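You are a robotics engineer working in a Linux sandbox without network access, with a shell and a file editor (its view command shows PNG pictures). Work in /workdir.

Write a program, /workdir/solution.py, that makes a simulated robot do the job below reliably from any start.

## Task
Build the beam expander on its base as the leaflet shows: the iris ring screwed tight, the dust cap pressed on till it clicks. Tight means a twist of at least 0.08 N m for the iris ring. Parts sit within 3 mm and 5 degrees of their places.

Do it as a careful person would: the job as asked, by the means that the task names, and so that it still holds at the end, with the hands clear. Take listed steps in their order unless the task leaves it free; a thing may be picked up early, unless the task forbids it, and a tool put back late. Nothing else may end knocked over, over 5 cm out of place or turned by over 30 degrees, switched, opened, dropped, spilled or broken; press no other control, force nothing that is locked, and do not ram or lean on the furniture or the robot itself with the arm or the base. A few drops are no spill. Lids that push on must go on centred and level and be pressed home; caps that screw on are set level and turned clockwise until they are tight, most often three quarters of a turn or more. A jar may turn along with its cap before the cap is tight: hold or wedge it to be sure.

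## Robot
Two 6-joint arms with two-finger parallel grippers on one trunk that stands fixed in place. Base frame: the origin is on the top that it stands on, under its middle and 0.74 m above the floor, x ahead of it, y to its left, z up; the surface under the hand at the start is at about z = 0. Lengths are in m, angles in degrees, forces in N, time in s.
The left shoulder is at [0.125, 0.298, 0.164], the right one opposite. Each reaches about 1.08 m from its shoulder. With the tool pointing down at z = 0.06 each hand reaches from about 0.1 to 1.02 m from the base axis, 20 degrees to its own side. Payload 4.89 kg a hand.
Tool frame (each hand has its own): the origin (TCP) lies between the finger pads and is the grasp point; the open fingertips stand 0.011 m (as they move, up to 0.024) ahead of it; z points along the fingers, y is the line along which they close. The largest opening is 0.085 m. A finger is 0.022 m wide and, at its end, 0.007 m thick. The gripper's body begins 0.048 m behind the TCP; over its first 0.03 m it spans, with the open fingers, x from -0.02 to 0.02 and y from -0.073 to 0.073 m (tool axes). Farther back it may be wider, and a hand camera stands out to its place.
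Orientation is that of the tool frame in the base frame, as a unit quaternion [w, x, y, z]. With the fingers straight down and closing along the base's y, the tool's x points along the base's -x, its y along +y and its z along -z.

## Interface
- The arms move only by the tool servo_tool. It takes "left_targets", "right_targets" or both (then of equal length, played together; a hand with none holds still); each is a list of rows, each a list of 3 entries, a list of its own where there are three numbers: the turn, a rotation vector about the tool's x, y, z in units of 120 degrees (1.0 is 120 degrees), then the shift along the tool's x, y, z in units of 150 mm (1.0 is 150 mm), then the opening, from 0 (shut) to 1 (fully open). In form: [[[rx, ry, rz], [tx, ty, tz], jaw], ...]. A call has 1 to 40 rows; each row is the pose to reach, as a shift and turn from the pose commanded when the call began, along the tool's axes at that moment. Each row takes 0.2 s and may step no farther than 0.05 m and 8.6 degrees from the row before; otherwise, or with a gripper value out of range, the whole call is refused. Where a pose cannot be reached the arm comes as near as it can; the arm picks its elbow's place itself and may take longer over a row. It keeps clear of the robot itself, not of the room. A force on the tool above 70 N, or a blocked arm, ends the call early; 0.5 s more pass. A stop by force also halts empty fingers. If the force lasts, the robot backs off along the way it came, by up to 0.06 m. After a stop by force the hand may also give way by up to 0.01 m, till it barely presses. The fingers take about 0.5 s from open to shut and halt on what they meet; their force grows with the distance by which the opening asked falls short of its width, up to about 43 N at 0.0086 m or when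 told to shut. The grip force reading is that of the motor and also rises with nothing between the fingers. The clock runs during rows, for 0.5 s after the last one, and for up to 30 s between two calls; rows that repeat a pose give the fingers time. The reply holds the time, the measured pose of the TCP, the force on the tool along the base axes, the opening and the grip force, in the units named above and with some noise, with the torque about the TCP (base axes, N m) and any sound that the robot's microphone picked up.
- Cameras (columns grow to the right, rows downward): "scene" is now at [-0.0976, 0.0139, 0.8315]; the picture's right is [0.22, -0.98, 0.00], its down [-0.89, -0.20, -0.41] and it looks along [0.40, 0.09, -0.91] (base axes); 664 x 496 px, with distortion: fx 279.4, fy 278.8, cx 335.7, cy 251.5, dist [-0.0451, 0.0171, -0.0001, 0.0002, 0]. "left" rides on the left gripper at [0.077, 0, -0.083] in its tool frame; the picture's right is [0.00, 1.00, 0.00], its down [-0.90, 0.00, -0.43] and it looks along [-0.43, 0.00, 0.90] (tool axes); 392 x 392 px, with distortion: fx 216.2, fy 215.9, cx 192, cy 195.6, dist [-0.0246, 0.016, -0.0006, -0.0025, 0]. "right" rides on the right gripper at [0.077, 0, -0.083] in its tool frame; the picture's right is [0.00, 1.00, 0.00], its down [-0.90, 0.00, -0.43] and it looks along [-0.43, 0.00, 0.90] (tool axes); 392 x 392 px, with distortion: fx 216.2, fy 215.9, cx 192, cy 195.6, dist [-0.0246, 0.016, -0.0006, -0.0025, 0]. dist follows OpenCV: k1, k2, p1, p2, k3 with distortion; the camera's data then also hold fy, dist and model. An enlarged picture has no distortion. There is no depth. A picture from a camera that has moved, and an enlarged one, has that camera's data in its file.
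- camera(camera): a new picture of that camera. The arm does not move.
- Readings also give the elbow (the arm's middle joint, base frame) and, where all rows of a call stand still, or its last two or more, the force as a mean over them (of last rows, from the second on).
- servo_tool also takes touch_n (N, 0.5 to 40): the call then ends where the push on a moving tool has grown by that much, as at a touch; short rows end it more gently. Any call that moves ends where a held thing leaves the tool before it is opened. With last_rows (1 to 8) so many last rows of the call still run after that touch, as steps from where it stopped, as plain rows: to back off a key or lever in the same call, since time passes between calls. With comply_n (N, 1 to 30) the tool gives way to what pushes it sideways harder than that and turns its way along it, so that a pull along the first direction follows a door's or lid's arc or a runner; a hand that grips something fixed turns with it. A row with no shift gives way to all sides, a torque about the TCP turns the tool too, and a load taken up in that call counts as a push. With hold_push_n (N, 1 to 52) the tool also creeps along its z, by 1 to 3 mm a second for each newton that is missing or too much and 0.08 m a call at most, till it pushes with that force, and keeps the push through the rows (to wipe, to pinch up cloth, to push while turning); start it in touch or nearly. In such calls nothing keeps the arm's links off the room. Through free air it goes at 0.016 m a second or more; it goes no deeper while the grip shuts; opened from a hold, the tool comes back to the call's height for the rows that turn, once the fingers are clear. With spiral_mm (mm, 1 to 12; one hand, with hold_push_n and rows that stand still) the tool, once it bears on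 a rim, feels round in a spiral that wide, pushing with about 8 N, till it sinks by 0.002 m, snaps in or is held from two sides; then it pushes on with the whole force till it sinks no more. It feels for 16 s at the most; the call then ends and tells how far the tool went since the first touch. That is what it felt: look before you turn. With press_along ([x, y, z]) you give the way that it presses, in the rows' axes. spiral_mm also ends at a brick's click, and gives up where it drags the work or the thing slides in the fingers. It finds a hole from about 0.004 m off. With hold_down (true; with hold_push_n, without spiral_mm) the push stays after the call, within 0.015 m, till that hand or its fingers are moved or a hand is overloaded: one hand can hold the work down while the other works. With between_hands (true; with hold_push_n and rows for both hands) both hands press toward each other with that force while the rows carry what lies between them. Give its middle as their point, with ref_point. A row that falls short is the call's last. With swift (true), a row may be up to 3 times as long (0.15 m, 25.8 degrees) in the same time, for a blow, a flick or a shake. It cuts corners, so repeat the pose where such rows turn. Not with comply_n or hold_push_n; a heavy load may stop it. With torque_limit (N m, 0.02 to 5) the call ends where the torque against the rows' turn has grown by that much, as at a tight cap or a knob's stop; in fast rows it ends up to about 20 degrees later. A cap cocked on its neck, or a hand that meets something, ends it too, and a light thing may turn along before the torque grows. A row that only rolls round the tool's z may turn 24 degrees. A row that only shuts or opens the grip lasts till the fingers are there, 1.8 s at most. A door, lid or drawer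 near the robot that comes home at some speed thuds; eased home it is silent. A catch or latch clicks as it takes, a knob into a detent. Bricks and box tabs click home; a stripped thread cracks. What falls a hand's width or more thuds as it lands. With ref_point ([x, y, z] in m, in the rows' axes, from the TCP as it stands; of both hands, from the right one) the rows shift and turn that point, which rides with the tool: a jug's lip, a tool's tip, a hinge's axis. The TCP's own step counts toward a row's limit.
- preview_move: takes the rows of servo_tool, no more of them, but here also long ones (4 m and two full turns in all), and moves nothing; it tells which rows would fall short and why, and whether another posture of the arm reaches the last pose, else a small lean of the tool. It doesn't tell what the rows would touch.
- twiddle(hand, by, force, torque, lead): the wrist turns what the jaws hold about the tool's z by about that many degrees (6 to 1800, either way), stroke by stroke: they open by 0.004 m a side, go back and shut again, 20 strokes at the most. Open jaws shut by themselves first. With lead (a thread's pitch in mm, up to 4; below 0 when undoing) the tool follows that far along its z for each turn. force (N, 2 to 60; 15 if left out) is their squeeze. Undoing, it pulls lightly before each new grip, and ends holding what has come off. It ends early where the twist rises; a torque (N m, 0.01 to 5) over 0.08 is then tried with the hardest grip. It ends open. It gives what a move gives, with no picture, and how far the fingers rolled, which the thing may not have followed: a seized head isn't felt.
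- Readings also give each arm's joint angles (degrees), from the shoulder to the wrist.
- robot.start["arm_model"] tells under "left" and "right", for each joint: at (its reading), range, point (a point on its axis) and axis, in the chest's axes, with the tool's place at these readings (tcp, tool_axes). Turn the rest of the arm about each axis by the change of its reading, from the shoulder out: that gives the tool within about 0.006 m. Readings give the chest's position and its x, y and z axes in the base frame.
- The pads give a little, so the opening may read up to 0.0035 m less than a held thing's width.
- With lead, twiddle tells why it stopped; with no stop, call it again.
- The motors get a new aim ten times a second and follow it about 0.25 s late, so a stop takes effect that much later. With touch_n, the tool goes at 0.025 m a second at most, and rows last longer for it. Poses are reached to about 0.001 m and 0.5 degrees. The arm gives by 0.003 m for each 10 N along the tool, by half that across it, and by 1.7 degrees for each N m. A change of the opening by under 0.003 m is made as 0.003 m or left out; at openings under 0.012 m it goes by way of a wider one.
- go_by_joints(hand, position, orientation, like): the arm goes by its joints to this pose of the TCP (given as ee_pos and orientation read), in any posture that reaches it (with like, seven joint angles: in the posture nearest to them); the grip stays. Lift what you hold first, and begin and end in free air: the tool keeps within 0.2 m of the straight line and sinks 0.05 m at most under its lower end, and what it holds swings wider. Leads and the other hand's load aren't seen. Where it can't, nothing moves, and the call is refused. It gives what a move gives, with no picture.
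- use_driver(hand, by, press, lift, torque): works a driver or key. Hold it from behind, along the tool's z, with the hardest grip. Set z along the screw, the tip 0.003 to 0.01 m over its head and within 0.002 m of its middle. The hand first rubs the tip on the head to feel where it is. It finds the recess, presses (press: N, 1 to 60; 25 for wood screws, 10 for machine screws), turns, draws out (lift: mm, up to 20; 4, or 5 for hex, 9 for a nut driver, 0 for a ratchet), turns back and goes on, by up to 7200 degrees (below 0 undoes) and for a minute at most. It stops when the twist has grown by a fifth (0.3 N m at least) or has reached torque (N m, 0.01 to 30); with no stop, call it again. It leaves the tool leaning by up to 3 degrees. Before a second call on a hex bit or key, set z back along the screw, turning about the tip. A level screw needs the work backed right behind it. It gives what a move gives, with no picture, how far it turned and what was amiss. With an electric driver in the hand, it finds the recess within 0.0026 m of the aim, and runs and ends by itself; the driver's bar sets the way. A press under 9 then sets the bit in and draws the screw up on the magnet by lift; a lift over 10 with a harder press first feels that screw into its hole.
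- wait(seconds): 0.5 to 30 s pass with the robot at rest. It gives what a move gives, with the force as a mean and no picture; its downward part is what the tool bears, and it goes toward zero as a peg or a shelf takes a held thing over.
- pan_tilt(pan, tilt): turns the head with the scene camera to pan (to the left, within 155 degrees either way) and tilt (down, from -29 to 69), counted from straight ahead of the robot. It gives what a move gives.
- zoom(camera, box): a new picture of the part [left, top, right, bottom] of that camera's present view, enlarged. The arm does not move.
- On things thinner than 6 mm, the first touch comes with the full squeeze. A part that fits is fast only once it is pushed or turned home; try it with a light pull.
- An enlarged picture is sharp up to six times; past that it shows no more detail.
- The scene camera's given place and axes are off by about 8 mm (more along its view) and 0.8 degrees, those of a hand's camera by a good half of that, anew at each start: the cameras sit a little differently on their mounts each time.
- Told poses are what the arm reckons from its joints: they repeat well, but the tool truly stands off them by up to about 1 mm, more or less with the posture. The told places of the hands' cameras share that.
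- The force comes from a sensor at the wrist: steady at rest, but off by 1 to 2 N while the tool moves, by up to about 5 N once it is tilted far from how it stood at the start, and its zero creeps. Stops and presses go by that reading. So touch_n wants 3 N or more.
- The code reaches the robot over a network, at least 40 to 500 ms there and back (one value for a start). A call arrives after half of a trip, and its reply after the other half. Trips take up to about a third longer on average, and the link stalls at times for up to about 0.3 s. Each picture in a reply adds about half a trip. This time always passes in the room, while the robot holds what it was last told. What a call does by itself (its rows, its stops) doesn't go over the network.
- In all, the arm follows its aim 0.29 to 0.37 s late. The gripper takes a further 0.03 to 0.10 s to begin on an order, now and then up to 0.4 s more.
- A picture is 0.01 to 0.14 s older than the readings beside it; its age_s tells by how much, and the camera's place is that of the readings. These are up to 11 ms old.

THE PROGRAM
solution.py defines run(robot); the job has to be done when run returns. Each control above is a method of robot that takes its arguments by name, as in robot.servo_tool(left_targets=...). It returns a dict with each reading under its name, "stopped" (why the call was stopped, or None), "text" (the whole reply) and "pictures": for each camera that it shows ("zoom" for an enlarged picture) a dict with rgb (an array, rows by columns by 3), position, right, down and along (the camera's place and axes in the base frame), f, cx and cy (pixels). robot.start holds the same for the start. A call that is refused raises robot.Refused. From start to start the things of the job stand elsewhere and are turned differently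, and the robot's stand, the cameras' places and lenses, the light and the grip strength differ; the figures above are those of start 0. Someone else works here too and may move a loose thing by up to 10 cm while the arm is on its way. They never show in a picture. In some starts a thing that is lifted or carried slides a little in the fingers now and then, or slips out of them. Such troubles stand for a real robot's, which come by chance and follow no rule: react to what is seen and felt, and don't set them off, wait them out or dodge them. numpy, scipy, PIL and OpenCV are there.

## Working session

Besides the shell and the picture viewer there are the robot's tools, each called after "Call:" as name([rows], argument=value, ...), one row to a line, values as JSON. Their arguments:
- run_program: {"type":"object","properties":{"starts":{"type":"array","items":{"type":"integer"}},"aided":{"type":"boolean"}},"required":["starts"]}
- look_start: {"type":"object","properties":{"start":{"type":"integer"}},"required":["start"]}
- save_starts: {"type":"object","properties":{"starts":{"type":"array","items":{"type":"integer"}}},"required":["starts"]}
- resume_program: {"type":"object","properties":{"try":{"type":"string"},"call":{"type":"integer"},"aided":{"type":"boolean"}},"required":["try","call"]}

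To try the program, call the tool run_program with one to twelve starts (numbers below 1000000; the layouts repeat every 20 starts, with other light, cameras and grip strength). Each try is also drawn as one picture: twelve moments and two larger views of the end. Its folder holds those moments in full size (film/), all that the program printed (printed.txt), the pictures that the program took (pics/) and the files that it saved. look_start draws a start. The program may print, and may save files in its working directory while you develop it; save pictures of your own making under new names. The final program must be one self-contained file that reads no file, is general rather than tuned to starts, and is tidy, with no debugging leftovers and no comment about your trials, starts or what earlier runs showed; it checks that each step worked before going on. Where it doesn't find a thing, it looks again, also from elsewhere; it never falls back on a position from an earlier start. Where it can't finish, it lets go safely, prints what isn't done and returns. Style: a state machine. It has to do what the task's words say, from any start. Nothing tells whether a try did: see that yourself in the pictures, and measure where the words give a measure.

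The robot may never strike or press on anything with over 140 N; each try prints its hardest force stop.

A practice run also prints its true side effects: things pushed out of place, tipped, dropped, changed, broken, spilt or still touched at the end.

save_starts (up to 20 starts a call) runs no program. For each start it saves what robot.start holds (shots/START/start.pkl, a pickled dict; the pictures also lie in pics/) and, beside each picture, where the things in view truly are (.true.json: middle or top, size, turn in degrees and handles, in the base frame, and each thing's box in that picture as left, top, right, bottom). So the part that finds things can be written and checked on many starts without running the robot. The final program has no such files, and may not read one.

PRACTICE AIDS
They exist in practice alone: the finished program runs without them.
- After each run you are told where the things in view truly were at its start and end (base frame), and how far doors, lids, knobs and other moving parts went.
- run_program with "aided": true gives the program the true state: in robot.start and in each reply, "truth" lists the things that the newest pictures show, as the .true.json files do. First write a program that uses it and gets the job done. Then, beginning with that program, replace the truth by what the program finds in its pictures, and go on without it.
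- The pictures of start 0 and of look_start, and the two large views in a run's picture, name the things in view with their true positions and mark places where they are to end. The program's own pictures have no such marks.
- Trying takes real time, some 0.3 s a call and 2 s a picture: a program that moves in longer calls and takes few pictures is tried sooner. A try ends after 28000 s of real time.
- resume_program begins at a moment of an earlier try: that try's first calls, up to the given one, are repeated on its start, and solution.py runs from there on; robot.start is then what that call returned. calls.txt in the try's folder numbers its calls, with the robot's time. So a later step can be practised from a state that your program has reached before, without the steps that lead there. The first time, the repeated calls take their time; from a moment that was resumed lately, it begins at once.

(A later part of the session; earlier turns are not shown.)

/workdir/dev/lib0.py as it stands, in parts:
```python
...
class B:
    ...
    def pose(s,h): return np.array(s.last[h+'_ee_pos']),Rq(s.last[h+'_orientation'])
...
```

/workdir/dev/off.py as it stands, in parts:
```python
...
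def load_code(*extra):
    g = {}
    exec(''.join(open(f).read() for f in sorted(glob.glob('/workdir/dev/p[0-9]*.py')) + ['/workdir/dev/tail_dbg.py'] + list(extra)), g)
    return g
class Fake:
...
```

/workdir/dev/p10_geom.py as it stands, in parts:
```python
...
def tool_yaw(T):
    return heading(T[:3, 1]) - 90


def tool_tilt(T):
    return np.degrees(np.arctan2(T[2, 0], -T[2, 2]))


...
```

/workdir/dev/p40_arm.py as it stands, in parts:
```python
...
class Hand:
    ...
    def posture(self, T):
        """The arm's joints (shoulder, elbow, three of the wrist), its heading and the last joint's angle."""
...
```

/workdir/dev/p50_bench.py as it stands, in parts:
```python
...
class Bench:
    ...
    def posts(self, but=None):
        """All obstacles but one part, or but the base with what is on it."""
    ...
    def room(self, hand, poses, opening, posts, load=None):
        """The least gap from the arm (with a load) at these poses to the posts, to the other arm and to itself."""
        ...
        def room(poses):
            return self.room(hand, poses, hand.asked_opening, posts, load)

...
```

```bash
cd /workdir/dev; cat p20_shapes.py p30_vision.py
```

```text
# ---------------------------------------------------------------- part shapes

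class Shape:
    """A part as solids less bores, with its edges.  It stands on z = 0, centred on the z axis."""

    def __init__(self, width, height, depth=None):
        self.width, self.height, self.depth = width, height, depth or width
        self.solids, self.bores, self.walls = [], [], []
        self.points, self.tangents, self.hull = np.zeros((3, 0, 3))

    def _edge(self, points, tangents):
        self.points = np.vstack([self.points, points])
        self.tangents = np.vstack([self.tangents, np.broadcast_to(tangents, points.shape)])

    def _line(self, a, b):
        count = int(np.linalg.norm(b - a) / 1.5)
        self._edge(a + np.outer((np.arange(count) + 0.5) / count, b - a), unit(b - a))

    def turned(self, profile, at=(0, 0), bore=False, edges=None):
        """Add or bore out a body of revolution; profile lists (z, radius), edges those that show."""
        zs, rs = np.array(profile, float).T

        def inside(P):
            return np.hypot(P[..., 0] - at[0], P[..., 1] - at[1]) < np.interp(P[..., 2], zs, rs, 0, 0)

        (self.bores if bore else self.solids).append(inside)
        for k, (z, r) in enumerate(profile):
            a = np.linspace(0, 2 * np.pi, int(np.clip(4 * r, 28, 80)), endpoint=False)
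            radial = np.c_[np.cos(a), np.sin(a), 0 * a]
            self.hull = np.vstack([self.hull, radial * r + [*at, z]])
            if edges is None or k in edges:
                self._edge(radial * r + [*at, z], np.cross(Z, radial))
        if not bore:
            self.walls += [(np.array(at, float), r0, z0, z1)
                           for (z0, r0), (z1, r1) in zip(profile, profile[1:]) if r0 == r1]
        return self

    def boxed(self, half_x, half_y, corner, z0, z1):
        """Add a block with bevelled corners."""
        def inside(P):
            x, y = half_x - np.abs(P[..., 0]), half_y - np.abs(P[..., 1])
            return (np.minimum(x, y) > 0) & (x + y > corner) & (P[..., 2] > z0) & (P[..., 2] < z1)

        self.solids.append(inside)
        sides = [[[s * half_x, t * (half_y - corner), 0] for t in (-1, 1)] for s in (-1, 1)]
        sides += [[[t * (half_x - corner), s * half_y, 0] for t in (-1, 1)] for s in (-1, 1)]
        for ends in np.array(sides, float):
            self.hull = np.vstack([self.hull, ends + z0 * Z, ends + z1 * Z])
            for z in (z0, z1):
                self._line(*(ends + z * Z))
            for end in ends:
                self._line(end + z0 * Z, end + z1 * Z)
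        return self

    def inside(self, P):
        found = np.any([solid(P) for solid in self.solids], axis=0)
        if self.bores and found.any():
            found[found] = ~np.any([bore(P[found]) for bore in self.bores], axis=0)
        return found

    def hides(self, points, eye):
        """Which points, given like eye in this shape's frame, the shape hides from eye."""
        rays = unit(eye - points)
        low = np.array([-self.width / 2, -self.depth / 2, 0])
        with np.errstate(divide="ignore", invalid="ignore"):
            ends = np.array([low - points, self.height * Z - low - points]) / rays
        near, far = np.maximum(ends.min(0).max(1), 0.35), ends.max(0).min(1)
        hit = far > near
        steps = near[hit, None] + (far - near)[hit, None] * np.linspace(0, 1, 40) ** 1.5
        hit[hit] = self.inside(points[hit, None] + steps[..., None] * rays[hit, None]).any(1)
        return hit

    def outline(self, eye):
        """Points and tangents of the edges, and of the round walls' outlines, that eye sees."""
        points, tangents = [self.points], [self.tangents]
        for at, r, z0, z1 in self.walls:
            away = np.linalg.norm(eye[:2] - at)
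            if away > 1.2 * r:
                zs = np.linspace(z0, z1, int(np.clip((z1 - z0) / 1.5, 2, 40)) + 2)[1:-1]
                for side in (-1, 1):
                    a = np.radians(heading(eye[:2] - at)) + side * np.arccos(r / away)
                    points.append(np.outer(zs, Z) + [*(at + r * np.array([np.cos(a), np.sin(a)])), 0])
                    tangents.append(np.tile(Z, (len(zs), 1)))
        points, tangents = np.vstack(points), np.vstack(tangents)
        seen = ~self.hides(points, eye)
        return points[seen], tangents[seen]


class Assembly:
    """Several shapes, each at its pose, taken as one."""

    def __init__(self, members):
        self.members = members
        self.height = max(T[2, 3] + shape.height for shape, T in members)

    def hides(self, points, eye, but=None):
        hidden = np.zeros(len(points), bool)
        for k, (shape, T) in enumerate(self.members):
            if k != but:
                hidden[~hidden] = shape.hides(apply(inverse(T), points[~hidden]), apply(inverse(T), eye))
        return hidden

    def outline(self, eye):
        pieces = []
        for k, (shape, T) in enumerate(self.members):
            points, tangents = shape.outline(apply(inverse(T), eye))
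            points = apply(T, points)
            seen = ~self.hides(points, eye, but=k)
            pieces.append((points[seen], tangents[seen] @ T[:3, :3].T))
        return tuple(np.concatenate(column) for column in zip(*pieces))


def block(width, depth, height):
    shape = Shape(width, height, depth)
    shape.solids.append(lambda P: np.ones(P.shape[:-1], bool))
    return shape


def fingertip(opening):
    """How far the fingertips stand ahead of the TCP."""
    return np.sqrt(57.5 ** 2 - (opening / 2 - 5.5) ** 2) - 33


def fingers(opening):
    """What the fingers hide from the hand's camera, in the tool's frame."""
    tip, members = fingertip(opening), []
    for side in (-1, 1):
        for width, inner, outer, start, end in ((23, -0.4, 7.5, 38, -0.5), (16, 7, 14, 38, 5), (32, 0, 40, 60, 37)):
            members.append((block(width, outer - inner, start - end),
                            frame((0, side * (opening + inner + outer) / 2, tip - start))))
    return Assembly(members)


ROD_HOLES = [(15, 15), (-15, 15), (-15, -15), (15, -15)]
FIBRE_TIP = (37, 0, 33)
BASE_POSTS = [(0, 56, 12), (0, 28, 54), (24, 12, 45), (38, 7, 40)]     # x, radius, top
STAND_HOLES = [(-51, 0), (-17, 0), (17, 0), (51, 0)]


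def stand_shape():
    shape = Shape(136, 26, 36).boxed(68, 18, 2, 0, 25.95)
    for at in STAND_HOLES:
        shape.turned([(4, 3.9), (26, 3.9)], at, bore=True, edges=[1])
    return shape


def base_shape():
    shape = Shape(110, 54).turned([(0, 55), (12, 55)], edges=[]).boxed(20.25, 20.25, 2, 12, 53.95)
    shape.walls = []
    for at in ROD_HOLES:
        shape.turned([(26, 3.13), (53.3, 3.13), (54, 3.85)], at, bore=True, edges=[1, 2])
    return shape.turned([(49, 12.85), (53.2, 12.85), (54, 13.65)], bore=True)


def plate_shape(end_plate):
    shape = Shape(40.6, 19.7 if end_plate else 12.7).boxed(20.22, 20.22, 1.25, 0, 12.65)
    for at in ROD_HOLES:
        shape.turned([(0, 4.3), (1.2, 3.13), (12, 3.13), (12.7, 3.85)], at, bore=True)
    if end_plate:
        shape.turned([(12.6, 12.87), (19.1, 12.87), (19.7, 12.27)], edges=[1, 2])
        return shape.turned([(0, 9.85), (19.7, 9.85)], bore=True)
    return shape.turned([(0, 10), (7.6, 10), (7.6, 12.85), (12, 12.85), (12.7, 13.55)], bore=True, edges=[0, 1, 3, 4])


def cell_shape():
    shape = Shape(25.4, 14).turned([(0, 11.9), (0.8, 12.7), (13.2, 12.7), (14, 11.9)])
    return shape.turned([(0, 9.45), (3, 9.45)], bore=True, edges=[0]).turned([(11, 9.45), (14, 9.45)], bore=True, edges=[1])


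def tube_shape(height):
    shape = Shape(30.5, height).turned([(0, 15), (0.25, 15.24), (height - 0.3, 15.24), (height, 14.94)], edges=[1, 2])
    return shape.turned([(0, 13.6), (0.6, 13), (height - 0.6, 13), (height, 13.6)], bore=True, edges=[1, 2, 3])


def iris_shape():
    shape = Shape(34, 21).turned([(0, 16.6), (14, 16.6)]).turned([(14, 13), (20, 13), (21, 12)])
    return shape.turned([(0, 13.5), (9, 13.5), (9, 10.3), (18.5, 10.3), (18.5, 3.7), (19.3, 3.7), (19.3, 10.4), (21, 10.4)],
                        bore=True, edges=[2, 3, 5, 7])


def cap_shape():
    shape = Shape(31.6, 13).turned([(0, 15.5), (0.3, 15.8), (12, 15.8), (13, 14.8)], edges=[1, 2, 3])
    return shape.turned([(0, 14), (1, 13.2), (11, 13.2)], bore=True)


def rod_shape():
    return Shape(6, 125).turned([(0, 2.1), (0.9, 3), (124.1, 3), (125, 2.1)], edges=[1, 2, 3])


ROD_HEAD = Shape(6, 125).turned([(119, 3), (124.1, 3), (125, 2.1)], edges=[1, 2])


# ---------------------------------------------------------------- pictures and edge fitting

CAMERA_MOUNT = frame((77, 0, -82.7), np.array([Y, [-0.9026, 0, -0.4305], [-0.4305, 0, 0.9026]]).T)
CAMERA_MOUNT[:3, :3] = Rotation.from_matrix(CAMERA_MOUNT[:3, :3]).as_matrix()
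LIFTED_SHADOWS = 255 * (np.arange(256, dtype=np.float32) / 255 + 0.01) ** 0.6
GOOD_FIT, SEATED_FIT, CLEAR_FIT = 0.45, 0.5, 0.6


def camera_pose(picture):
    axes = np.array([picture["right"], picture["down"], picture["along"]]).T
    return frame(1000 * np.array(picture["position"]), Rotation.from_matrix(axes).as_matrix())


class View:
    """An enlarged picture (a pinhole camera) with the true pose of its camera."""

    def __init__(self, picture, camera, tool=None):
        self.rgb, self.camera, self.tool = picture["rgb"], camera, tool
        self.f, self.centre = picture["f"], np.array([picture["cx"], picture["cy"]])
        self.size = np.array(self.rgb.shape[1::-1])
        self._slopes = {}

    def project(self, points):
        q = (points - self.camera[:3, 3]) @ self.camera[:3, :3]
        return self.centre + self.f * q[..., :2] / np.maximum(q[..., 2:], 1)

    def rays(self, pixels):
        d = (np.asarray(pixels, float) - self.centre) / self.f
        return unit(np.concatenate([d, np.ones_like(d[..., :1])], -1) @ self.camera[:3, :3].T)

    def at_height(self, pixels, z):
        d = self.rays(pixels)
        return self.camera[:3, 3] + d * (z - self.camera[2, 3]) / d[..., 2:]

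    def scale(self, point):
        """Pixels per mm at a point."""
        return self.f / ((point - self.camera[:3, 3]) @ self.camera[:3, 2])

    def holds(self, pixels, margin=3):
        return np.all((pixels > margin) & (pixels < self.size - 1 - margin), axis=-1)

    def sample(self, image, pixels):
        flat = pixels.reshape(-1, 2).astype(np.float32)
        rows = np.vstack([flat, np.zeros((-len(flat) % 1024, 2), np.float32)]).reshape(-1, 1024, 2)
        values = cv2.remap(image, rows, None, cv2.INTER_LINEAR)
        return values.reshape(-1, *image.shape[2:])[:len(flat)].reshape(pixels.shape[:-1] + image.shape[2:])

    def contrast(self, pixels, normals, blur):
        """How much of an edge runs across the normals at these pixels, from 0 to 1."""
        if blur not in self._slopes:
            tensor = np.zeros(self.rgb.shape, np.float32)
            for channel in cv2.split(self.rgb):
                smooth = cv2.GaussianBlur(LIFTED_SHADOWS[channel], (0, 0), blur)
                gx, gy = (cv2.Sobel(smooth, cv2.CV_32F, *order, scale=1 / 8) for order in ((1, 0), (0, 1)))
                for k, product in enumerate((gx * gx, gx * gy, gy * gy)):
                    tensor[..., k] += product / 3
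            grain = np.sqrt(np.percentile(tensor[::2, ::2, 0] + tensor[::2, ::2, 2], 30))
            self._slopes[blur] = tensor, 3 * grain + 2 / blur
        tensor, soft = self._slopes[blur]
        t = self.sample(tensor, pixels)
        nx, ny = normals[..., 0], normals[..., 1]
        across = t[..., 0] * nx * nx + 2 * t[..., 1] * nx * ny + t[..., 2] * ny * ny
        along = t[..., 0] + t[..., 2] - across
        slope = np.sqrt(np.maximum(across - 2 * along, 0))
        return slope / (slope + soft)


@dataclass
class Edges:
    """The edge points of a shape that a view shows, in the shape's frame."""
    view: View
    points: np.ndarray
    tangents: np.ndarray

    def pixels(self, T):
        return self.view.project(apply(T, self.points))

    def normals(self, T):
        step = unit(self.view.project(apply(T, self.points + 0.1 * self.tangents)) - self.pixels(T))
        return np.c_[-step[:, 1], step[:, 0]]

    def find(self, T, reach):
        """For each point: the offset (px) of the nearest clear edge in the picture, its weight, the normal."""
        normals = self.normals(T)
        blur = 1.0 if reach < 4 else 1.6
        offsets = np.arange(-np.ceil(2.2 * reach), np.ceil(2.2 * reach) + 0.1, 0.5)
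        line = self.pixels(T)[:, None] + offsets[:, None] * normals[:, None]
        side = (normals[:, ::-1] * [1, -1])[:, None]
        profile = np.mean([self.view.contrast(line + s * side, normals[:, None], blur) for s in (-1.5, 0, 1.5)], 0)
        before, here, after = profile[:, :-2], profile[:, 1:-1], profile[:, 2:]
        peaks = offsets[1:-1] + 0.25 * (after - before) / np.maximum(2 * here - before - after, 1e-6)
        worth = np.where((here > before) & (here >= after), here ** 2 * np.exp(-0.5 * (peaks / reach) ** 2), 0)
        best = (np.arange(len(worth)), worth.argmax(1))
        return np.where(worth[best] > 0, peaks[best], 0), worth[best], normals


def visible_edges(view, shape, T, screens=()):
    """screens are (shape, pose) pairs that may stand between the camera and the shape."""
    eye = view.camera[:3, 3]
    points, tangents = shape.outline(apply(inverse(T), eye))
    world = apply(T, points)
    seen = view.holds(view.project(world))
    for screen, S in screens:
        seen[seen] = ~screen.hides(apply(inverse(S), world[seen]), apply(inverse(S), eye))
    return Edges(view, points[seen], tangents[seen])


@dataclass
class Fit:
    pose: np.ndarray
    score: float = 0.0


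def edge_score(edges, T):
    """The share of the points that lie on an edge of the picture."""
    if len(edges.points) < 12:
        return 0.0
    near = max(1.3, 0.22 * edges.view.scale(apply(T, edges.points.mean(0))))
    offsets, weights, _ = edges.find(T, 1.15 * near)
    return float(np.mean((np.abs(offsets) < near) * np.minimum(weights / 0.2, 1)))


def refine(views, shape, T, spread, screens=(), pivot=None, prior=None, yaw=0.0):
    """Pull pose T onto the pictures' edges.

    spread is how far the pose may be from prior, along and about upright axes that are turned by yaw
    (0 holds one fixed).  It turns about the point of its own axis at the height pivot.
    """
    pivot = Z * (shape.height if pivot is None else pivot)
    prior = T if prior is None else prior
    axes, spread = rot(Z, yaw), np.array(spread, float)
    free = np.flatnonzero(spread)

    def moved(T, twist):
        return shifted(turned(T, rot(axes @ twist[3:], 1), apply(T, pivot)), axes @ twist[:3])

    for k, reach in enumerate((6, 4, 3, 2, 1.5, 1.2)):
        if k % 3 == 0:
            sets = [visible_edges(view, shape, T, screens) for view in views]
            if sum(len(edges.points) for edges in sets) < 12:
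                return Fit(T)
            sets = [edges for edges in sets if len(edges.points)]
        for _ in range(2):
            drift = np.r_[(apply(T, pivot) - apply(prior, pivot)) @ axes, rotvec(T[:3, :3] @ prior[:3, :3].T) @ axes]
            normal_matrix, pull = np.diag(spread[free] ** -2), -drift[free] / spread[free] ** 2
            for edges in sets:
                offsets, weights, normals = edges.find(T, reach)
                here = edges.pixels(T)
                J = np.array([((edges.pixels(moved(T, 0.01 * np.eye(6)[i])) - here) * normals).sum(1)
                              for i in free]).T / 0.01
                normal_matrix += J.T @ (J * weights[:, None]) / 4
                pull += J.T @ (offsets * weights) / 4
            twist = np.zeros(6)
            twist[free] = np.linalg.solve(normal_matrix, pull)
            T = moved(T, twist)
    return Fit(T, min(edge_score(edges, T) for edges in sets))


def search(view, shape, guesses, span, screens=(), keep=3):
    """The best few poses among the guesses, each slid level by up to span."""
    found = []
    for T in guesses:
        edges = visible_edges(view, shape, T, screens)
        if len(edges.points) < 12:
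            continue
        pick = slice(None, None, 1 + len(edges.points) // 160)
        here, normals = edges.pixels(T)[pick], edges.normals(T)[pick]
        slides = np.array([edges.pixels(shifted(T, step))[pick] - here for step in (X, Y)])
        step = 3 / view.scale(apply(T, edges.points.mean(0)))
        ticks = step * np.arange(-np.ceil(span / step), np.ceil(span / step) + 1)
        grid = np.stack(np.meshgrid(ticks, ticks, indexing="ij"), -1)
        scores = view.contrast(here + np.tensordot(grid, slides, 1), normals, 1.6).mean(-1)
        for i, j in np.argwhere(scores == ndimage.maximum_filter(scores, 3)):
            found.append((scores[i, j], T, grid[i, j]))
    found.sort(key=lambda entry: -entry[0])
    return [shifted(T, (*slide, 0)) for _, T, slide in found[:keep]]


def locate(view, shape, guesses, span, spread, screens=(), **options):
    """Search near the guesses, refine the best poses and return the one that fits best."""
    fits = [refine([view], shape, T, spread, screens, **options) for T in search(view, shape, guesses, span, screens)]
    return max(fits, key=lambda fit: fit.score, default=Fit(guesses[0]))
```

```bash
cd /workdir/dev; for f in mk.sh ed.py tail_dbg.py inj.py r.py tr.sh ev.sh v.py plan_test.py k2.py; do echo "=== $f"; cat $f; done; ls ../runs | tail -30; df -h /workdir | tail -1
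```

```text
=== mk.sh
#!/bin/bash
# mk.sh extra files...   -> solution.py = p*.py + debug tail + extras
cd /workdir/dev; cat p[0-9]*.py tail_dbg.py "$@" > ../solution.py; python3 -m pyflakes ../solution.py 2>/dev/null | head; python3 -c "import ast;ast.parse(open('/workdir/solution.py').read())"
=== ed.py
def sub(f,a,b):
    s=open(f).read(); assert s.count(a)==1,(f,s.count(a),a); open(f,'w').write(s.replace(a,b))
def between(f,a,b,new):
    s=open(f).read(); assert s.count(a)==1,(f,s.count(a),a); i=s.index(a); j=s.index(b,i+1) if b else len(s); open(f,'w').write(s[:i]+new+s[j:])
=== tail_dbg.py


# ======== development only
import pickle as _pk, time as _tm, os as _os, io as _io, traceback as _tb
np.set_printoptions(suppress=True, precision=2, linewidth=200)
cv2.setNumThreads(1); _LASTV = []
LOG = []; CALLS = [0]; FITS = []; TRACE = []
_NAMES = {id(v): n for n, v in list(globals().items()) if isinstance(v, (Kind, Shape))}
for _n, _v in list(globals().items()):
    if isinstance(_v, Kind): _NAMES[id(_v.shape)] = _n + ".shape"
def _overlay(view, shape, T, screens, text):
    im = (255 * (np.clip(view.rgb, 0, 255) / 255.) ** 0.65).astype(np.uint8).copy()
    k = 392 / im.shape[0]
    im = cv2.resize(im, None, fx=k, fy=k, interpolation=cv2.INTER_AREA) if k != 1 else im
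    for l in _LASTV: l._slopes.clear()
    _LASTV[:] = [view]
    e = visible_edges(view, shape, T, screens) if shape is not None else None
    if e is not None and len(e.points):
        off, w, n = e.find(T, 1.5)
        for u, o, ww in zip(e.pixels(T) * k, off, w):
            cv2.circle(im, (int(u[0] * 8), int(u[1] * 8)), 6, (0, 255, 0) if abs(o) < 1.3 and ww > .1 else (255, 0, 0), -1, cv2.LINE_AA, 3)
    cv2.putText(im, text, (3, 14), 0, .45, (255, 255, 0), 1, cv2.LINE_AA)
    out = np.zeros((392, 392, 3), np.uint8); w = min(im.shape[1], 392); out[:, :w] = im[:392, :w]
    return out
_refine = refine
def refine(views, shape, T, spread, screens=(), pivot=None, prior=None, yaw=0.0):
    fit = _refine(views, shape, T, spread, screens, pivot, prior, yaw)
    v = views[-1]
    if not isinstance(v, Plan):
        key = _NAMES.get(id(shape), "tower").replace(".shape", "")
        old = v.__dict__.setdefault("fits", {}).get(key)
        if old is None or fit.score > old[0].score: v.fits[key] = (fit, shape, screens)
    return fit
def flush():
    over = []
    for i, l in enumerate(LOG):
        v = l.pop("view")
        l["fits"] = {k: (f.score, f.pose) for k, (f, _, _) in getattr(v, "fits", {}).items()}
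        if l["state"] == "calibrate": continue
        for k, (f, shape, screens) in (getattr(v, "fits", None) or {"-": (Fit(None), None, ())}).items():
            over.append((v, shape, f.pose, screens, f"v{i} c{l['call']} {l['state']} {k} {f.score:.2f}"))
    for k in range(0, min(len(over), 300), 20):
        ims = [_overlay(*o) for o in over[k:k + 20]]; ims = ims + [0 * ims[0]] * (-len(ims) % 5)
        cv2.imwrite(f"over{k // 20}.jpg", np.vstack([np.hstack(ims[i:i + 5]) for i in range(0, len(ims), 5)])[..., ::-1], [1, 88])
    _pk.dump(LOG, open("log.pkl", "wb"))
def trace(*a):
    TRACE.append(f"[{CALLS[0]} t{Spy.t:.0f}] " + " ".join(str(x) for x in a))
    open("trace.txt", "a").write(TRACE[-1] + "\n")
class Spy:
    t = 0; state = ""
    def __init__(s, robot):
        s._r = robot; s.start = robot.start; s.Refused = robot.Refused; s.truth = robot.start.get("truth"); Spy.t = robot.start.get("t", 0); s.last = robot.start
    def __getattr__(s, name):
        f = getattr(s._r, name)
        def call(**kw):
            r = f(**kw); CALLS[0] += 1
            if r.get("truth") is not None: s.truth = r["truth"]
            if "t" in r: Spy.t = r["t"]
            if "left_ee_pos" in r: s.last = r
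            extra = [l for l in r.get("text", "").split("\n") if l and not l.startswith(("t:", "left_", "right_", "chest", "head pan", "Pictures", "picture", "stops so far", "hardest press")) and "joints allow" not in l]
            extra = [l for l in extra if "changed by as much as was asked" not in l]
            if name not in ("zoom", "camera") and extra: trace("   ", name, "|", " / ".join(extra)[:260])
            return r
        return call
_look = Hand.look
def look(self, point, radius):
    for l in LOG[-3:]: l['view']._slopes.clear()
    v = _look(self, point, radius)
    LOG.append(dict(call=CALLS[0], state=Spy.state, view=v, side=self.side, rgb=v.rgb, f=v.f, centre=v.centre, camera=v.camera.copy(), tool=v.tool, opening=self.opening, truth=self.robot.truth))
    return v
Hand.look = look
_feel = Hand.feel
def feel(self, *legs, force=5.0):
    r = _feel(self, *legs, force=force)
    trace("    feel", r, "to goal", (self.pose[:3, 3] - legs[-1][0][:3, 3]), "F", self.force)
    return r
Hand.feel = feel
def say(hand, tag):
    trace(f"{tag}: p", hand.pose[:3, 3], "F", hand.force, "M", hand.moment, f"w {hand.opening:.1f}", (hand.stopped or "")[:70])
    print(TRACE[-1])
def tru(robot, name, near):
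    c = [t for t in robot.truth or [] if t["name"] == name]
    if not c: return None
    t = min(c, key=lambda t: np.linalg.norm(1000 * np.array(t["centre"]) - near))
    return t["centre"], t["yaw"], t["tilt"], t["foot_top_z"]
_measure_load = measure_load
def measure_load(hand):
    a = hand.pose @ squared_up(hand.load.kind, hand.load.pose)
    _measure_load(hand)
    b = hand.pose @ hand.load.pose; R = rot(Z, tool_yaw(hand.pose))
    trace("    load moved", (b[:3, 3] - a[:3, 3]) @ R, rotvec(b[:3, :3] @ a[:3, :3].T) @ R, "mid in tool", hand.load.middle())
_measure_foot = measure_foot
def measure_foot(hand):
    a = hand.load.pose; _measure_foot(hand); trace("    foot moved", hand.load.pose[:3, 3] - a[:3, 3])
_is_seated = is_seated
def is_seated(bench, hand, part, proud=0.0):
    r = _is_seated(bench, hand, part, proud); f = LOG[-1]["view"].__dict__.get("fits", {})
    trace("    seated", r, {k: round(v[0].score, 2) for k, v in f.items()}); return r
_measure_tower = measure_tower
def measure_tower(bench, hand, height, *more):
    a = bench.base; v = _measure_tower(bench, hand, height, *more)
    trace("    tower moved", bench.base[:3, 3] - a[:3, 3], round(wrap(yaw_of(bench.base) - yaw_of(a)), 2))
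    return v
class _P(_pk.Pickler):
    def persistent_id(s, o):
        return "robot" if isinstance(o, Spy) else _NAMES.get(id(o))
def dump(builder, state):
    name = f"state{CALLS[0]}.pkl"
    st = builder.robot.start
    d = {k: v for k, v in vars(builder).items()}
    flat = lambda o: {k: v for k, v in vars(o).items()}
    class P(_P):
        def reducer_override(s, o):
            if isinstance(o, type) and o.__name__ in ("Bench", "Hand", "Part", "Move"): return eval, ("__CLASSES__['%s']" % o.__name__,)
            return NotImplemented
    P(open(name, "wb"), 4).dump(dict(d=d, state=state, call=CALLS[0], pics={s: st["pictures"][s] for s in ("left", "right")}, arm_model=st["arm_model"]))
def restore(robot, path):
    import builtins; builtins.__CLASSES__ = globals()
    class U(_pk.Unpickler):
        def persistent_load(s, n): return robot if n == "robot" else eval(n, globals())
    s = U(open(path, "rb")).load()
    robot.start = dict(robot.start, pictures=s["pics"], arm_model=s["arm_model"])
    b = Builder.__new__(Builder); vars(b).update(dict(attempts=0, rescues=[]), **s["d"]); CALLS[0] = s["call"]
    for k in ("doubted", "strays"): vars(b.bench).setdefault(k, [])
    return b, State[s["state"].upper()]
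def instrument():
    for st in State:
        name = st.name.lower()
        if hasattr(Builder, name):
            def wrapped(self, _f=getattr(Builder, name), _n=name):
                Spy.state = _n; k = len(self.bench.built); t0 = _tm.process_time()
                trace(_n.upper(), k, STEPS[k][0].name if k < len(STEPS) else "", self.hand.side)
                if _n != "calibrate": dump(self, _n)
                try:
                    r = _f(self)
                except Exception as e:
                    trace("  TROUBLE", repr(e)[:300], "at", self.hand.pose[:3, 3]); raise
                if _n == "plan" and r is State.PICK:
                    m = self.move; trace("    move", m.hand.side, m.part.middle(), "pitch", m.part.pitch(), "yaw", round(tool_yaw(m.grasp)), "tilt", round(tool_tilt(m.grasp)), m.last_tilt, "seat" if m.seating else "RELAY", f"cpu {_tm.process_time() - t0:.1f}")
                if _n in ("survey", "search"):
                    trace("    loose", [(p.kind.name.split()[0], *p.middle().round().astype(int).tolist(), p.pitch()) for p in self.bench.loose], "base", self.bench.base[:3, 3], "missing", [k.name for k in self.bench.missing()], "strays", [(k.name.split()[0], *p.mean(0)[:2].round().astype(int).tolist(), len(p)) for k, p in self.bench.strays])
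                if _n == "rescue" and r is State.PUT_DOWN:
                    m = self.move; trace("    rescued", m.hand.side, m.grasp[:3, 3], "yaw", round(tool_yaw(m.grasp)), "tilt", round(tool_tilt(m.grasp)), "w", m.hand.opening)
                return r
            setattr(Builder, name, wrapped)
RESUME = None
def run(robot):
    robot = Spy(robot); instrument()
    try:
        if RESUME:
            b, state = restore(robot, RESUME); b.run(prepare(b, state))
        else:
            Builder(robot).run()
    except Exception:
        _tb.print_exc(); print(_tb.format_exc()[-900:])
    finally:
        flush(); import resource; print("calls", CALLS[0], "looks", len(LOG), "MB", resource.getrusage(0).ru_maxrss // 1024, "cpu", int(_tm.process_time()))
def prepare(b, state): return state
STOP_AT = [99]
_plan = Builder.plan
Builder.plan = lambda self: State.DONE if len(self.bench.built) >= STOP_AT[0] else _plan(self)
=== inj.py


# ---- practice only: let parts fall to exercise the recovery
INJ = dict(done=set(), b=None, rng=None, p=0.5, rod=1.0, steps=range(15))
_init = Builder.__init__
def _init2(self, robot):
    _init(self, robot); INJ["b"] = self
    INJ["rng"] = np.random.default_rng(int(robot.start["pictures"]["scene"]["rgb"].sum()))
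Builder.__init__ = _init2
_play = Hand.play
def play(self, poses, **options):
    b = INJ["b"]
    if b is None or not self.load or options or Spy.state not in ("pick", "carry") or len(poses) < 5: return _play(self, poses, **options)
    k, rng = len(b.bench.built), INJ["rng"]
    if k not in INJ:
        INJ[k] = ("pick" if rng.random() < 0.35 else "carry") if k in INJ["steps"] and rng.random() < (INJ["rod"] if self.load.kind is ROD else INJ["p"]) else None
    if INJ[k] != Spy.state: return _play(self, poses, **options)
    INJ[k] = None
    n = len(poses) - 1 if Spy.state == "pick" else int(np.clip(len(poses) * rng.uniform(0.2, 1.1), 1, len(poses) - 1))
    if n > 15: _play(self, poses[:n - 10]); poses, n = poses[n - 10:], 10
    rows = self._rows((poses + poses[-1:] * 2)[:n + 2])
    for row in rows[self.side + "_targets"][n - 1:]: row[2] = min(1.0, row[2] + 0.25)
    self._read(self.robot.servo_tool(**rows))
    self.aim, lost, self.load = self.pose, self.load, None
    _play(self, [self.aim] * 2)
    trace("  INJECT", Spy.state, "part at", (self.pose @ lost.pose)[:3, 3])
    raise Dropped(f"the {lost.kind.name} was let fall")
Hand.play = play
_survey = Builder.survey
def survey(self):
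    r = _survey(self)
    k = len(self.bench.built)
    if self.lifted:
        t = self.robot.camera(camera="scene").get("truth") or []
        trace("    truth", [(1000 * np.array(x["centre"])).astype(int).tolist() + [x["tilt"]] for x in t if x["name"] == STEPS[k][0].name])
    return r
Builder.survey = survey
=== r.py
RESUME = "/workdir/runs/033_start25/state226.pkl"
STOP_AT[0] = 6
def prepare(b, state):
    print(state, len(b.bench.built)); return state
=== tr.sh
#!/bin/bash
# tr.sh RUN [from line]: short trace
grep -v "feel False\|tower moved\|load moved\|servo_tool | stopped in row.*touch\|servo_tool | stopped in row.*push\|servo_tool | heard: t[ai]" /workdir/runs/$1/trace.txt | tail -n +${2:-1} | cut -c1-${3:-250}
=== ev.sh
#!/bin/bash
# ev.sh RUN [from call] [to call]: events only
awk -v a=${2:-0} -v b=${3:-99999} '{c=substr($1,2)+0} c>=a && c<=b' /workdir/runs/$1/trace.txt | grep -v "feel False\|tower moved\|servo_tool | stopped in row.*touch\|servo_tool | stopped in row.*push\|servo_tool | heard: t[aih]\|\] PLAN\|\] RECOVER\|\] PICK\|\] CARRY\|\] INSERT\|\] CHECK\|\] SURVEY" | grep -v "${4:-load moved\|feel True}" | sed -E 's/loose \[.*\] base \[[^]]*\] /loose.. /; s/ +/ /g; s/ t[0-9]+\]/]/' | cut -c1-200
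=== v.py
"""v.py RUN out a-b ... : montage of logged views by call range"""
import sys,pickle,numpy as np,cv2
L=pickle.load(open(f'/workdir/runs/{sys.argv[1]}/log.pkl','rb')); ims=[]
for r in sys.argv[3:]:
    a,b=(map(int,r.split('-')) if '-' in r else (int(r),int(r)))
    for i,l in enumerate(L):
        if a<=l['call']<=b:
            im=(255*(l['rgb']/255.)**.7).astype(np.uint8); im=cv2.resize(im,(392,392))
            cv2.putText(im,f"v{i} c{l['call']} {l['state']} "+' '.join(f'{k[:6]} {s:.2f}' for k,(s,_) in l['fits'].items()),(3,14),0,.45,(255,255,0),1,cv2.LINE_AA); ims.append(im)
n=min(len(ims),4); ims+=[0*ims[0]]*(-len(ims)%n)
cv2.imwrite(f'/workdir/pics/{sys.argv[2]}.jpg',np.vstack([np.hstack(ims[i:i+n]) for i in range(0,len(ims),n)])[...,::-1],[1,88])
=== plan_test.py
from off import *
import sys,time
g=load_code(); globals().update(g)
KINDS={k.name:k for k,_ in STEPS}
import re
def truth_of(k):
    F=Fake(k); return F,F.start['truth']
EXTRA={7:[('gold waveplate cell',None)],11:[('iris ring',(218,-457))],18:[('short lens tube',(283,416))]}
LEAF={0:(460,148),1:(496,-28),2:(532,-56),6:(460,-61),9:(500,4),11:(495,23),13:(490,30),15:(524,-116),17:(518,-44),18:(482,89),7:(441,-67)}
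def fake_go(self,legs,step):
    for b,rf in legs:
        bad=[T for T in self.path(self.aim,b,step,round_foot=rf) if not self.reaches(T)]
        if bad: print('      unreachable on way',self.side,len(bad),bad[0][:3,3],self.aim[:3,3],b[:3,3])
        self.aim=self.pose=b
    self.parked=False
Hand.follow=fake_go
def setup(k):
    F,T=truth_of(k); b=Bench(F); rods=[]
    for t in T:
        c=1000*np.array(t['centre']); P=upright((c[0],c[1],1000*t['foot_top_z'][0]),t['yaw'])
        if t['name'].startswith('fibre'): b.base=P
        elif t['name'] in KINDS:
            b.loose.append(Part(KINDS[t['name']],P))
            if t['name']=='cage rod': rods.append(c)
    for n,p in EXTRA.get(k,[]):
        if p: b.loose.append(Part(KINDS[n],upright((*p,0))))
    rods=np.array(rods); b.stand=Part(STAND,upright(rods.mean(0)*[1,1,0],heading(rods[-1]-rods[0])))
    if k in LEAF:
        x,y=LEAF[k]; b.surroundings=[(x+200+1e5,0,1e5,1e4)]+[(x+90,530+y,140,400) for y in (150,300)]; b.leaflet=[(x+back,y+dy,16,min(2*(back+16),270)) for dy in range(-216,217,24) for back in range(16,170,22)]
    return b
if __name__=='__main__':
  for k in map(int,sys.argv[1:]):
    b=setup(k); out=[]; t0=time.time()
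    for h in b.hands: h.park()
    for kind,seat in STEPS:
        if not any(p.kind is kind for p in b.loose): b.built.append(Part(kind,upright(seat))); out.append('-'); continue
        for _ in range(4):
            m=plan_move(b,kind,seat)
            if not m: out.append('NONE '+kind.name); break
            h=m.hand; b.use(h); h.asked_opening=kind.shape.width+10
            try:
                b.travel(h,m.viewpoint); r=b.room(h,[m.grasp],h.asked_opening,b.posts(m.part)); h.go(m.grasp); h.load=Part(kind,inverse(m.grasp)@m.part.pose); b.loose.remove(m.part); h.go(shifted(m.grasp,45*Z))
                tag=f"{kind.name[:4]}:{h.side[0]}{tool_tilt(m.grasp):.0f}/{r:.0f}"
                if m.seating:
                    h.load.pose=squared_up(kind,h.load.pose); r2,poses=best_seating(b,h,kind,seat,h.load.pose); b.travel(h,poses[2],margin=9); h.load=None; out.append(tag+f"/{r2:.0f}"); break
                poses=[putting_down(b,h,m.last_tilt,seat)]; b.travel(h,shifted(poses[0],45*Z)); b.loose.append(Part(kind,poses[0]@h.load.pose)); h.load=None; out.append(tag+f" RELAY{poses[0][:2,3].round()}")
            except Trouble as e:
                out.append(f'TROUBLE {kind.name} {e}'); h.load=None; break
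        b.built.append(Part(kind,upright(seat)))
    print(k,' '.join(out),f'{time.time()-t0:.0f}s')
=== k2.py
from plan_test import *
for k in range(20):
    b=setup(k); b.built=[Part(kd,upright(s)) for kd,s in STEPS[:2]]
    for kd,_ in STEPS[:2]:
        c=[p for p in b.loose if p.kind is kd]
        if c: b.loose.remove(c[0])
    out=[]
    for j in range(2,6):
        rods=[p for p in b.loose if p.kind is ROD]; b.loose.remove(rods[0]); seat=STEPS[j][1]; row=[]
        for tilt,up in ((0,0),(0,25),(-8,0),(-15,0),(-35,0)):
            part=Part(ROD,ROD.resting((300,0),0,LYING))
            G=facing((up,0,0.8+corner_drop(tilt)),fingertip(6)*Z,0,tilt); G=shifted(G,(300,0,0))
            held=squared_up(ROD,inverse(G)@part.pose)
            if (pointing_down((0,0,0),0,tilt+90)@held)[2,2]<0: held=ROD.reversed(held)
            rs=[best_seating(b,h,ROD,seat,held) for h in b.hands]; r=max(rs,key=lambda e:e[0])
            row.append('%3.0f'%max(r[0],-99) + ('@%3.0f'%r[1][0][2,3] if r[1] and k==0 else ''))
        out.append(' '.join(row)); b.built.append(Part(ROD,upright(seat)))
    print('%2d'%k,' | '.join(out))
022_start33
022_start35
022_start37
022_start38
023_start18
024_start18
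025_start18
026_start18
027_start18
028_start18
029_start18
030_start18
031_start18
032_start18
032_start20
032_start21
032_start22
033_start24
033_start25
033_start26
033_start27
033_start28
033_start29
033_start3
033_start30
035_start25
036_start40
036_start41
036_start42
036_start46
/dev/vda        252G  6.1G   76G   8% /
```

```bash
cd /workdir/dev; cat p[0-9]*.py > ../solution.py; python3 -m pyflakes ../solution.py; wc ../solution.py; mkdir -p old/v36; cp p[0-9]*.py old/v36/; cat off.py
```

```text
 1936 11223 92148 ../solution.py
import pickle, json, glob
def load_code(*extra):
    g = {}
    exec(''.join(open(f).read() for f in sorted(glob.glob('/workdir/dev/p[0-9]*.py')) + ['/workdir/dev/tail_dbg.py'] + list(extra)), g)
    return g
class Fake:
    def __init__(s, k):
        s.start = pickle.load(open(f'/workdir/shots/{k}/start.pkl', 'rb'))
        s.start['truth'] = json.load(open(f'/workdir/shots/{k}/pics/000_scene.true.json'))['things']
python3.13: No module named pyflakes
```

Call:
run_program(starts=[43,44])

```text
start 43: the program ran to its end; ended at 879 s after 376 calls; force stops 0; side effects: none; picture: runs/037_start43/film.png
truly, at the start (base frame, m): fibre port base middle [0.277, -0.005, 0.027], turned 106.0 degrees; cage rod middle [0.373, 0.2, 0.067], turned -102.0 degrees; cage rod middle [0.365, 0.167, 0.067], turned -102.0 degrees; cage rod middle [0.358, 0.133, 0.067], turned -102.0 degrees; cage rod middle [0.351, 0.1, 0.067], turned -102.0 degrees; green lens cell middle [0.169, 0.078, 0.007], turned 119.0 degrees; short lens tube middle [0.248, 0.233, 0.008], turned -56.0 degrees; red cage plate middle [0.204, 0.139, 0.006], turned -7.0 degrees; gold waveplate cell middle [0.161, -0.072, 0.007], turned -58.0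 degrees; long lens tube middle [0.402, -0.082, 0.015], turned -102.0 degrees; blue cage plate middle [0.27, -0.318, 0.006], turned -37.0 degrees; purple lens cell middle [0.189, -0.242, 0.007], turned -55.0 degrees; short lens tube middle [0.139, -0.122, 0.008], turned 84.0 degrees; silver end plate middle [0.393, 0.001, 0.01], turned -148.0 degrees; iris ring middle [0.347, -0.162, 0.011], turned 109.0 degrees; dust cap middle [0.292, -0.166, 0.007], turned -177.0 degrees
truly, at the end (base frame, m): fibre port base middle [0.278, -0.005, 0.027], turned 106.0 degrees; cage rod middle [0.259, 0.005, 0.089], turned -116.0 degrees; cage rod middle [0.267, -0.024, 0.089], turned -59.0 degrees; cage rod middle [0.296, -0.015, 0.089], turned -147.0 degrees; cage rod middle [0.288, 0.013, 0.089], turned -82.0 degrees; red cage plate middle [0.278, -0.006, 0.075], turned 16.0 degrees; long lens tube middle [0.278, -0.005, 0.096], turned -97.0 degrees; blue cage plate middle [0.278, -0.005, 0.118], turned -73.0 degrees; silver end plate middle [0.278, -0.005, 0.149], turned 107.0 degrees; iris ring middle [0.278, -0.005, 0.163], turned 95.0 degrees; dust cap middle [0.278, -0.005, 0.173], turned -161.0 degrees

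start 44: the program ran to its end; ended at 964 s after 412 calls; force stops 0; side effects: none; picture: runs/037_start44/film.png
truly, at the start (base frame, m): fibre port base middle [0.294, -0.025, 0.027], turned -80.0 degrees; cage rod middle [0.278, 0.218, 0.067], turned -97.0 degrees; cage rod middle [0.273, 0.185, 0.067], turned -97.0 degrees; cage rod middle [0.269, 0.151, 0.067], turned -97.0 degrees; cage rod middle [0.265, 0.117, 0.067], turned -97.0 degrees; green lens cell middle [0.178, -0.356, 0.007], turned 44.0 degrees; short lens tube middle [0.104, 0.187, 0.008], turned -8.0 degrees; red cage plate middle [0.166, 0.062, 0.006], turned 61.0 degrees; gold waveplate cell middle [0.138, -0.209, 0.007], turned 54.0 degrees; long lens tube middle [0.222, -0.184, 0.015], turned 11.0 degrees; blue cage plate middle [0.288, -0.179, 0.006], turned 3.0 degrees; purple lens cell middle [0.338, 0.107, 0.007], turned -66.0 degrees; short lens tube middle [0.06, 0.102, 0.008], turned -24.0 degrees; silver end plate middle [0.321, 0.303, 0.01], turned -133.0 degrees; iris ring middle [0.11, -0.081, 0.011], turned 168.0 degrees; dust cap middle [0.08, -0.14, 0.007], turned 177.0 degrees
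truly, at the end (base frame, m): fibre port base middle [0.294, -0.026, 0.027], turned -83.0 degrees; cage rod middle [0.306, -0.009, 0.089], turned -62.0 degrees; cage rod middle [0.277, -0.013, 0.089], turned -163.0 degrees; cage rod middle [0.281, -0.043, 0.089], turned -94.0 degrees; red cage plate middle [0.294, -0.026, 0.075], turned 98.0 degrees; blue cage plate middle [0.294, -0.026, 0.118], turned 9.0 degrees; purple lens cell middle [0.294, -0.026, 0.126], turned -117.0 degrees; silver end plate middle [0.294, -0.026, 0.149], turned 100.0 degrees; iris ring middle [0.294, -0.026, 0.163], turned -137.0 degrees; dust cap middle [0.294, -0.026, 0.173], turned 172.0 degrees
the right arm fell short of its goal
```

View /workdir/runs/037_start44/film.png

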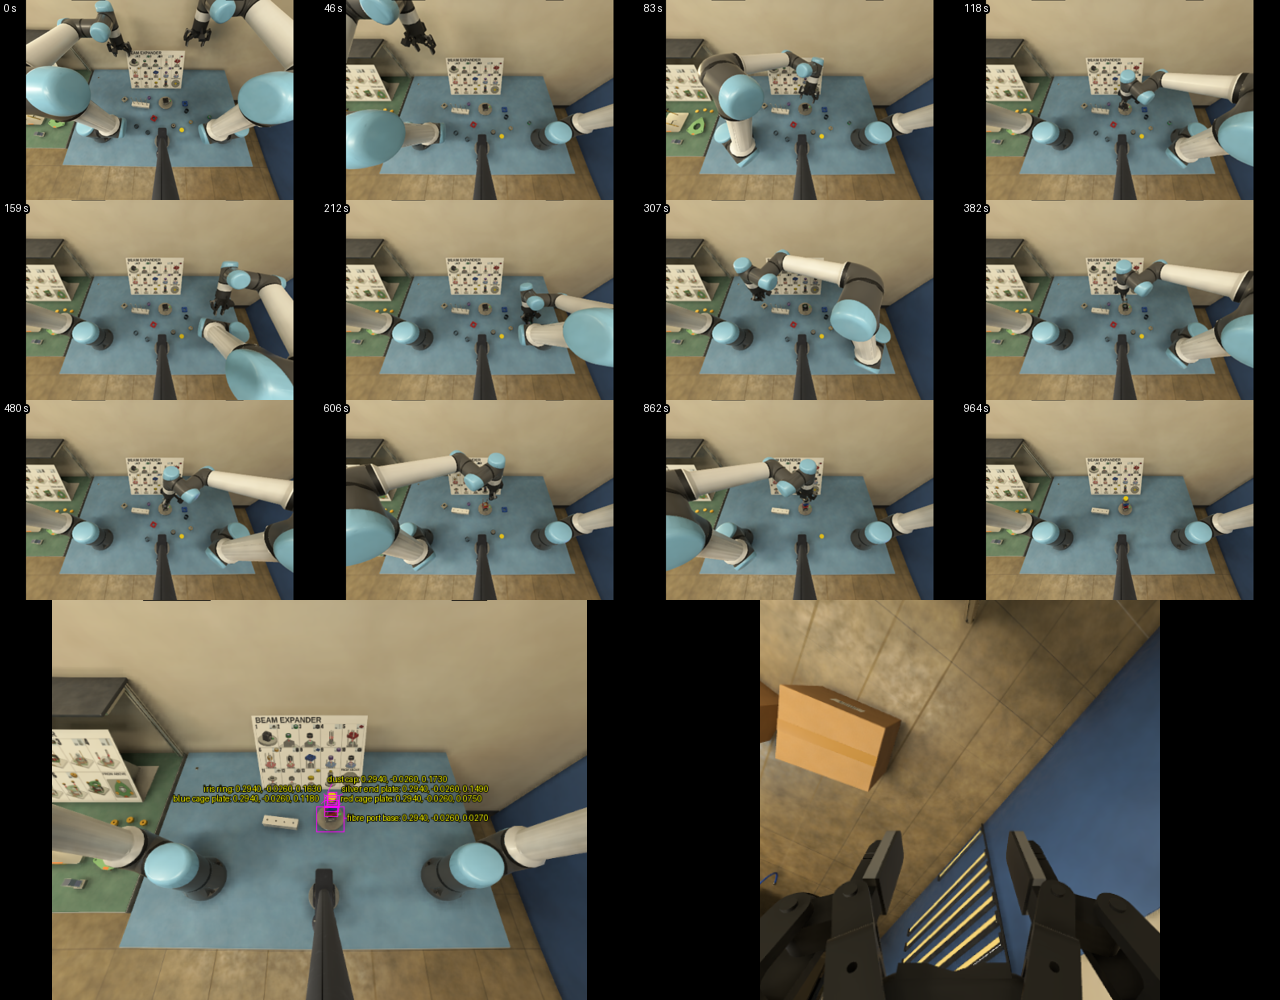

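```bash
cd /workdir/runs/037_start44; ls; cat printed.txt; wc -l calls.txt; head -5 calls.txt | cut -c1-300; grep -n "pan_tilt" calls.txt | cut -c1-200
```

```text
calls.txt
film
film.png
pics
printed.txt
solution.py
the right arm fell short of its goal
412 calls.txt
1 8.9 s servo_tool
2 10.2 s servo_tool
3 19.1 s servo_tool
4 20.4 s servo_tool
5 21.7 s pan_tilt
5:5 21.7 s pan_tilt
70:70 176.0 s pan_tilt
```

```bash
cd /workdir/dev; ./tr.sh 036_start46 | awk '{c=substr($1,2)+0} (c>=805 && c<=835) || (c>=985 && c<=1012) || (c>=1075 && c<=1095)' | cut -c1-330 | sed -E 's/loose \[.*\] base \[[^]]*\] /loose.. /'; ls ../runs/036_start46 | grep state | tr '\n' ' ' | tail -c 600; sed -n 50,72p ../runs/037_start44/calls.txt | tr '\n' ';'
```

```text
[814 t1665]     truth []
[814 t1665]     loose.. missing ['purple lens cell'] strays []
[814 t1665] PLAN 10 purple lens cell right
[814 t1665] INSPECT 10 purple lens cell right
[818 t1690]     seated False {'tower': 0.73, 'PURPLE': 0.27}
[818 t1690] SEARCH 10 purple lens cell left
[823 t1701]     servo_tool | the left forearm leant on something, up to 72 N / stopped in row 19 (left hand): the arm was blocked (forearm on something outside); the commanded pose is now the measured one
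[823 t1701]   TROUBLE Trouble('the left arm was stopped: stopped in row 19 (left hand): the arm was blocked (forearm on something outside); the commanded pose is now the measured one') at [480.8 383.9 188.9]
[823 t1701] RECOVER 10 purple lens cell left
[824 t1702]     servo_tool | the left forearm leant on something, up to 17 N
[825 t1705] SURVEY 10 purple lens cell left
[995 t2085]     truth []
[995 t2085]     loose.. missing ['purple lens cell'] strays []
[995 t2085] PLAN 10 purple lens cell right
[995 t2085] INSPECT 10 purple lens cell right
[999 t2110]     seated False {'tower': 0.77, 'PURPLE': 0.27}
[999 t2110] SEARCH 10 purple lens cell left
[1001 t2119]     servo_tool | the left forearm leant on something, up to 10 N
[1003 t2126]     servo_tool | the left forearm leant on something, up to 4 N
[1008 t2137]     servo_tool | the left wrist leant on something, up to 84 N / stopped in row 9 (left hand): the arm was blocked (hand on something outside); the commanded pose is now the measured one
[1008 t2137]   TROUBLE Trouble('the left arm was stopped: stopped in row 9 (left hand): the arm was blocked (hand on something outside); the commanded pose is now the measured one') at [429.5 390.8 199.8]
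[1008 t2137] RECOVER 10 purple lens cell left
[1010 t2141] SURVEY 10 purple lens cell left
[1092 t2342]     servo_tool | stopped in row 40 (left hand): the force on the tool passed its limit at 78 N (the readings are from after the stop); the commanded pose is now the measured one
[1092 t2342]   TROUBLE Trouble('the left arm was stopped: stopped in row 40 (left hand): the force on the tool passed its limit at 78 N (the readings are from after the stop); the commanded pose is now the measured one') at [452.1 509.6 304.7]
[1092 t2342] RECOVER 10 purple lens cell left
[1094 t2344] SURVEY 10 purple lens cell left
99.pkl state609.pkl state614.pkl state617.pkl state619.pkl state627.pkl state632.pkl state635.pkl state637.pkl state64.pkl state645.pkl state648.pkl state650.pkl state667.pkl state671.pkl state700.pkl state702.pkl state719.pkl state723.pkl state740.pkl state742.pkl state759.pkl state76.pkl state763.pkl state78.pkl state795.pkl state797.pkl state80.pkl state814.pkl state818.pkl state823.pkl state825.pkl state842.pkl state846.pkl state849.pkl state851.pkl state868.pkl state872.pkl state917.pkl state919.pkl state936.pkl state940.pkl state97.pkl state976.pkl state978.pkl state995.pkl state999.pkl 50 120.9 s zoom;51 123.3 s servo_tool;52 123.5 s zoom;53 126.5 s servo_tool;54 126.7 s zoom;55 131.5 s servo_tool;56 131.7 s zoom;57 136.4 s servo_tool;58 136.7 s zoom;59 141.6 s servo_tool;60 141.8 s zoom;61 146.7 s servo_tool;62 146.9 s zoom;63 151.7 s servo_tool;64 151.9 s zoom;65 159.3 s servo_tool;66 161.0 s servo_tool;67 163.5 s servo_tool;68 172.4 s servo_tool;69 174.7 s servo_tool;70 176.0 s pan_tilt;71 176.3 s camera;72 176.6 s zoom;
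```

```bash
cd /workdir/dev; cat > q1.py <<'EOF'
from off import *
g=load_code(); globals().update(g)
import sys
def st(run,c):
    F=Fake(6); r=g['Spy'](F); b,s=g['restore'](r,f'/workdir/runs/{run}/state{c}.pkl'); return b
if __name__=='__main__':
  for c in (823,1008,1092):
    b=st('036_start46',c); h=b.bench.hands[1]
    print(c,np.array(b.bench.surroundings)-[[1e5,0,1e5,0],[0]*4,[0]*4]); print(' leaflet',np.array(b.bench.leaflet)[:,:2].min(0),np.array(b.bench.leaflet)[:,:2].max(0))
    print(' pose',h.pose[:3,3],tool_yaw(h.pose),tool_tilt(h.pose),'joints',[p.round() for p in h.posture(h.pose)[0]], 'room',b.bench.room(h,[h.pose],85,b.bench.posts()))
    print(' goal',b.bench.spoilt[-1][:3,3],tool_yaw(b.bench.spoilt[-1]),tool_tilt(b.bench.spoilt[-1]))
EOF
python3 q1.py; ls ../runs/036_start46/film | head -20; ls ../runs/036_start46/pics | head
```

```text
00_0s.png
01_139s.png
02_508s.png
03_901s.png
04_1352s.png
05_1677s.png
06_1952s.png
07_2096s.png
08_2355s.png
09_2511s.png
10_2779s.png
11_2791s.png
000_left.json
000_left.png
000_right.json
000_right.png
000_scene.json
000_scene.png
008_scene.json
008_scene.png
009_zoom.json
009_zoom.pngTraceback (most recent call last):
  File "/workdir/dev/q1.py", line 8, in <module>
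    b=st('036_start46',c); h=b.bench.hands[1]
  File "/workdir/dev/q1.py", line 5, in st
    F=Fake(6); r=g['Spy'](F); b,s=g['restore'](r,f'/workdir/runs/{run}/state{c}.pkl'); return b
                 ~~~~~~~~^^^
  File "<string>", line 1988, in __init__
AttributeError: 'Fake' object has no attribute 'Refused'
```

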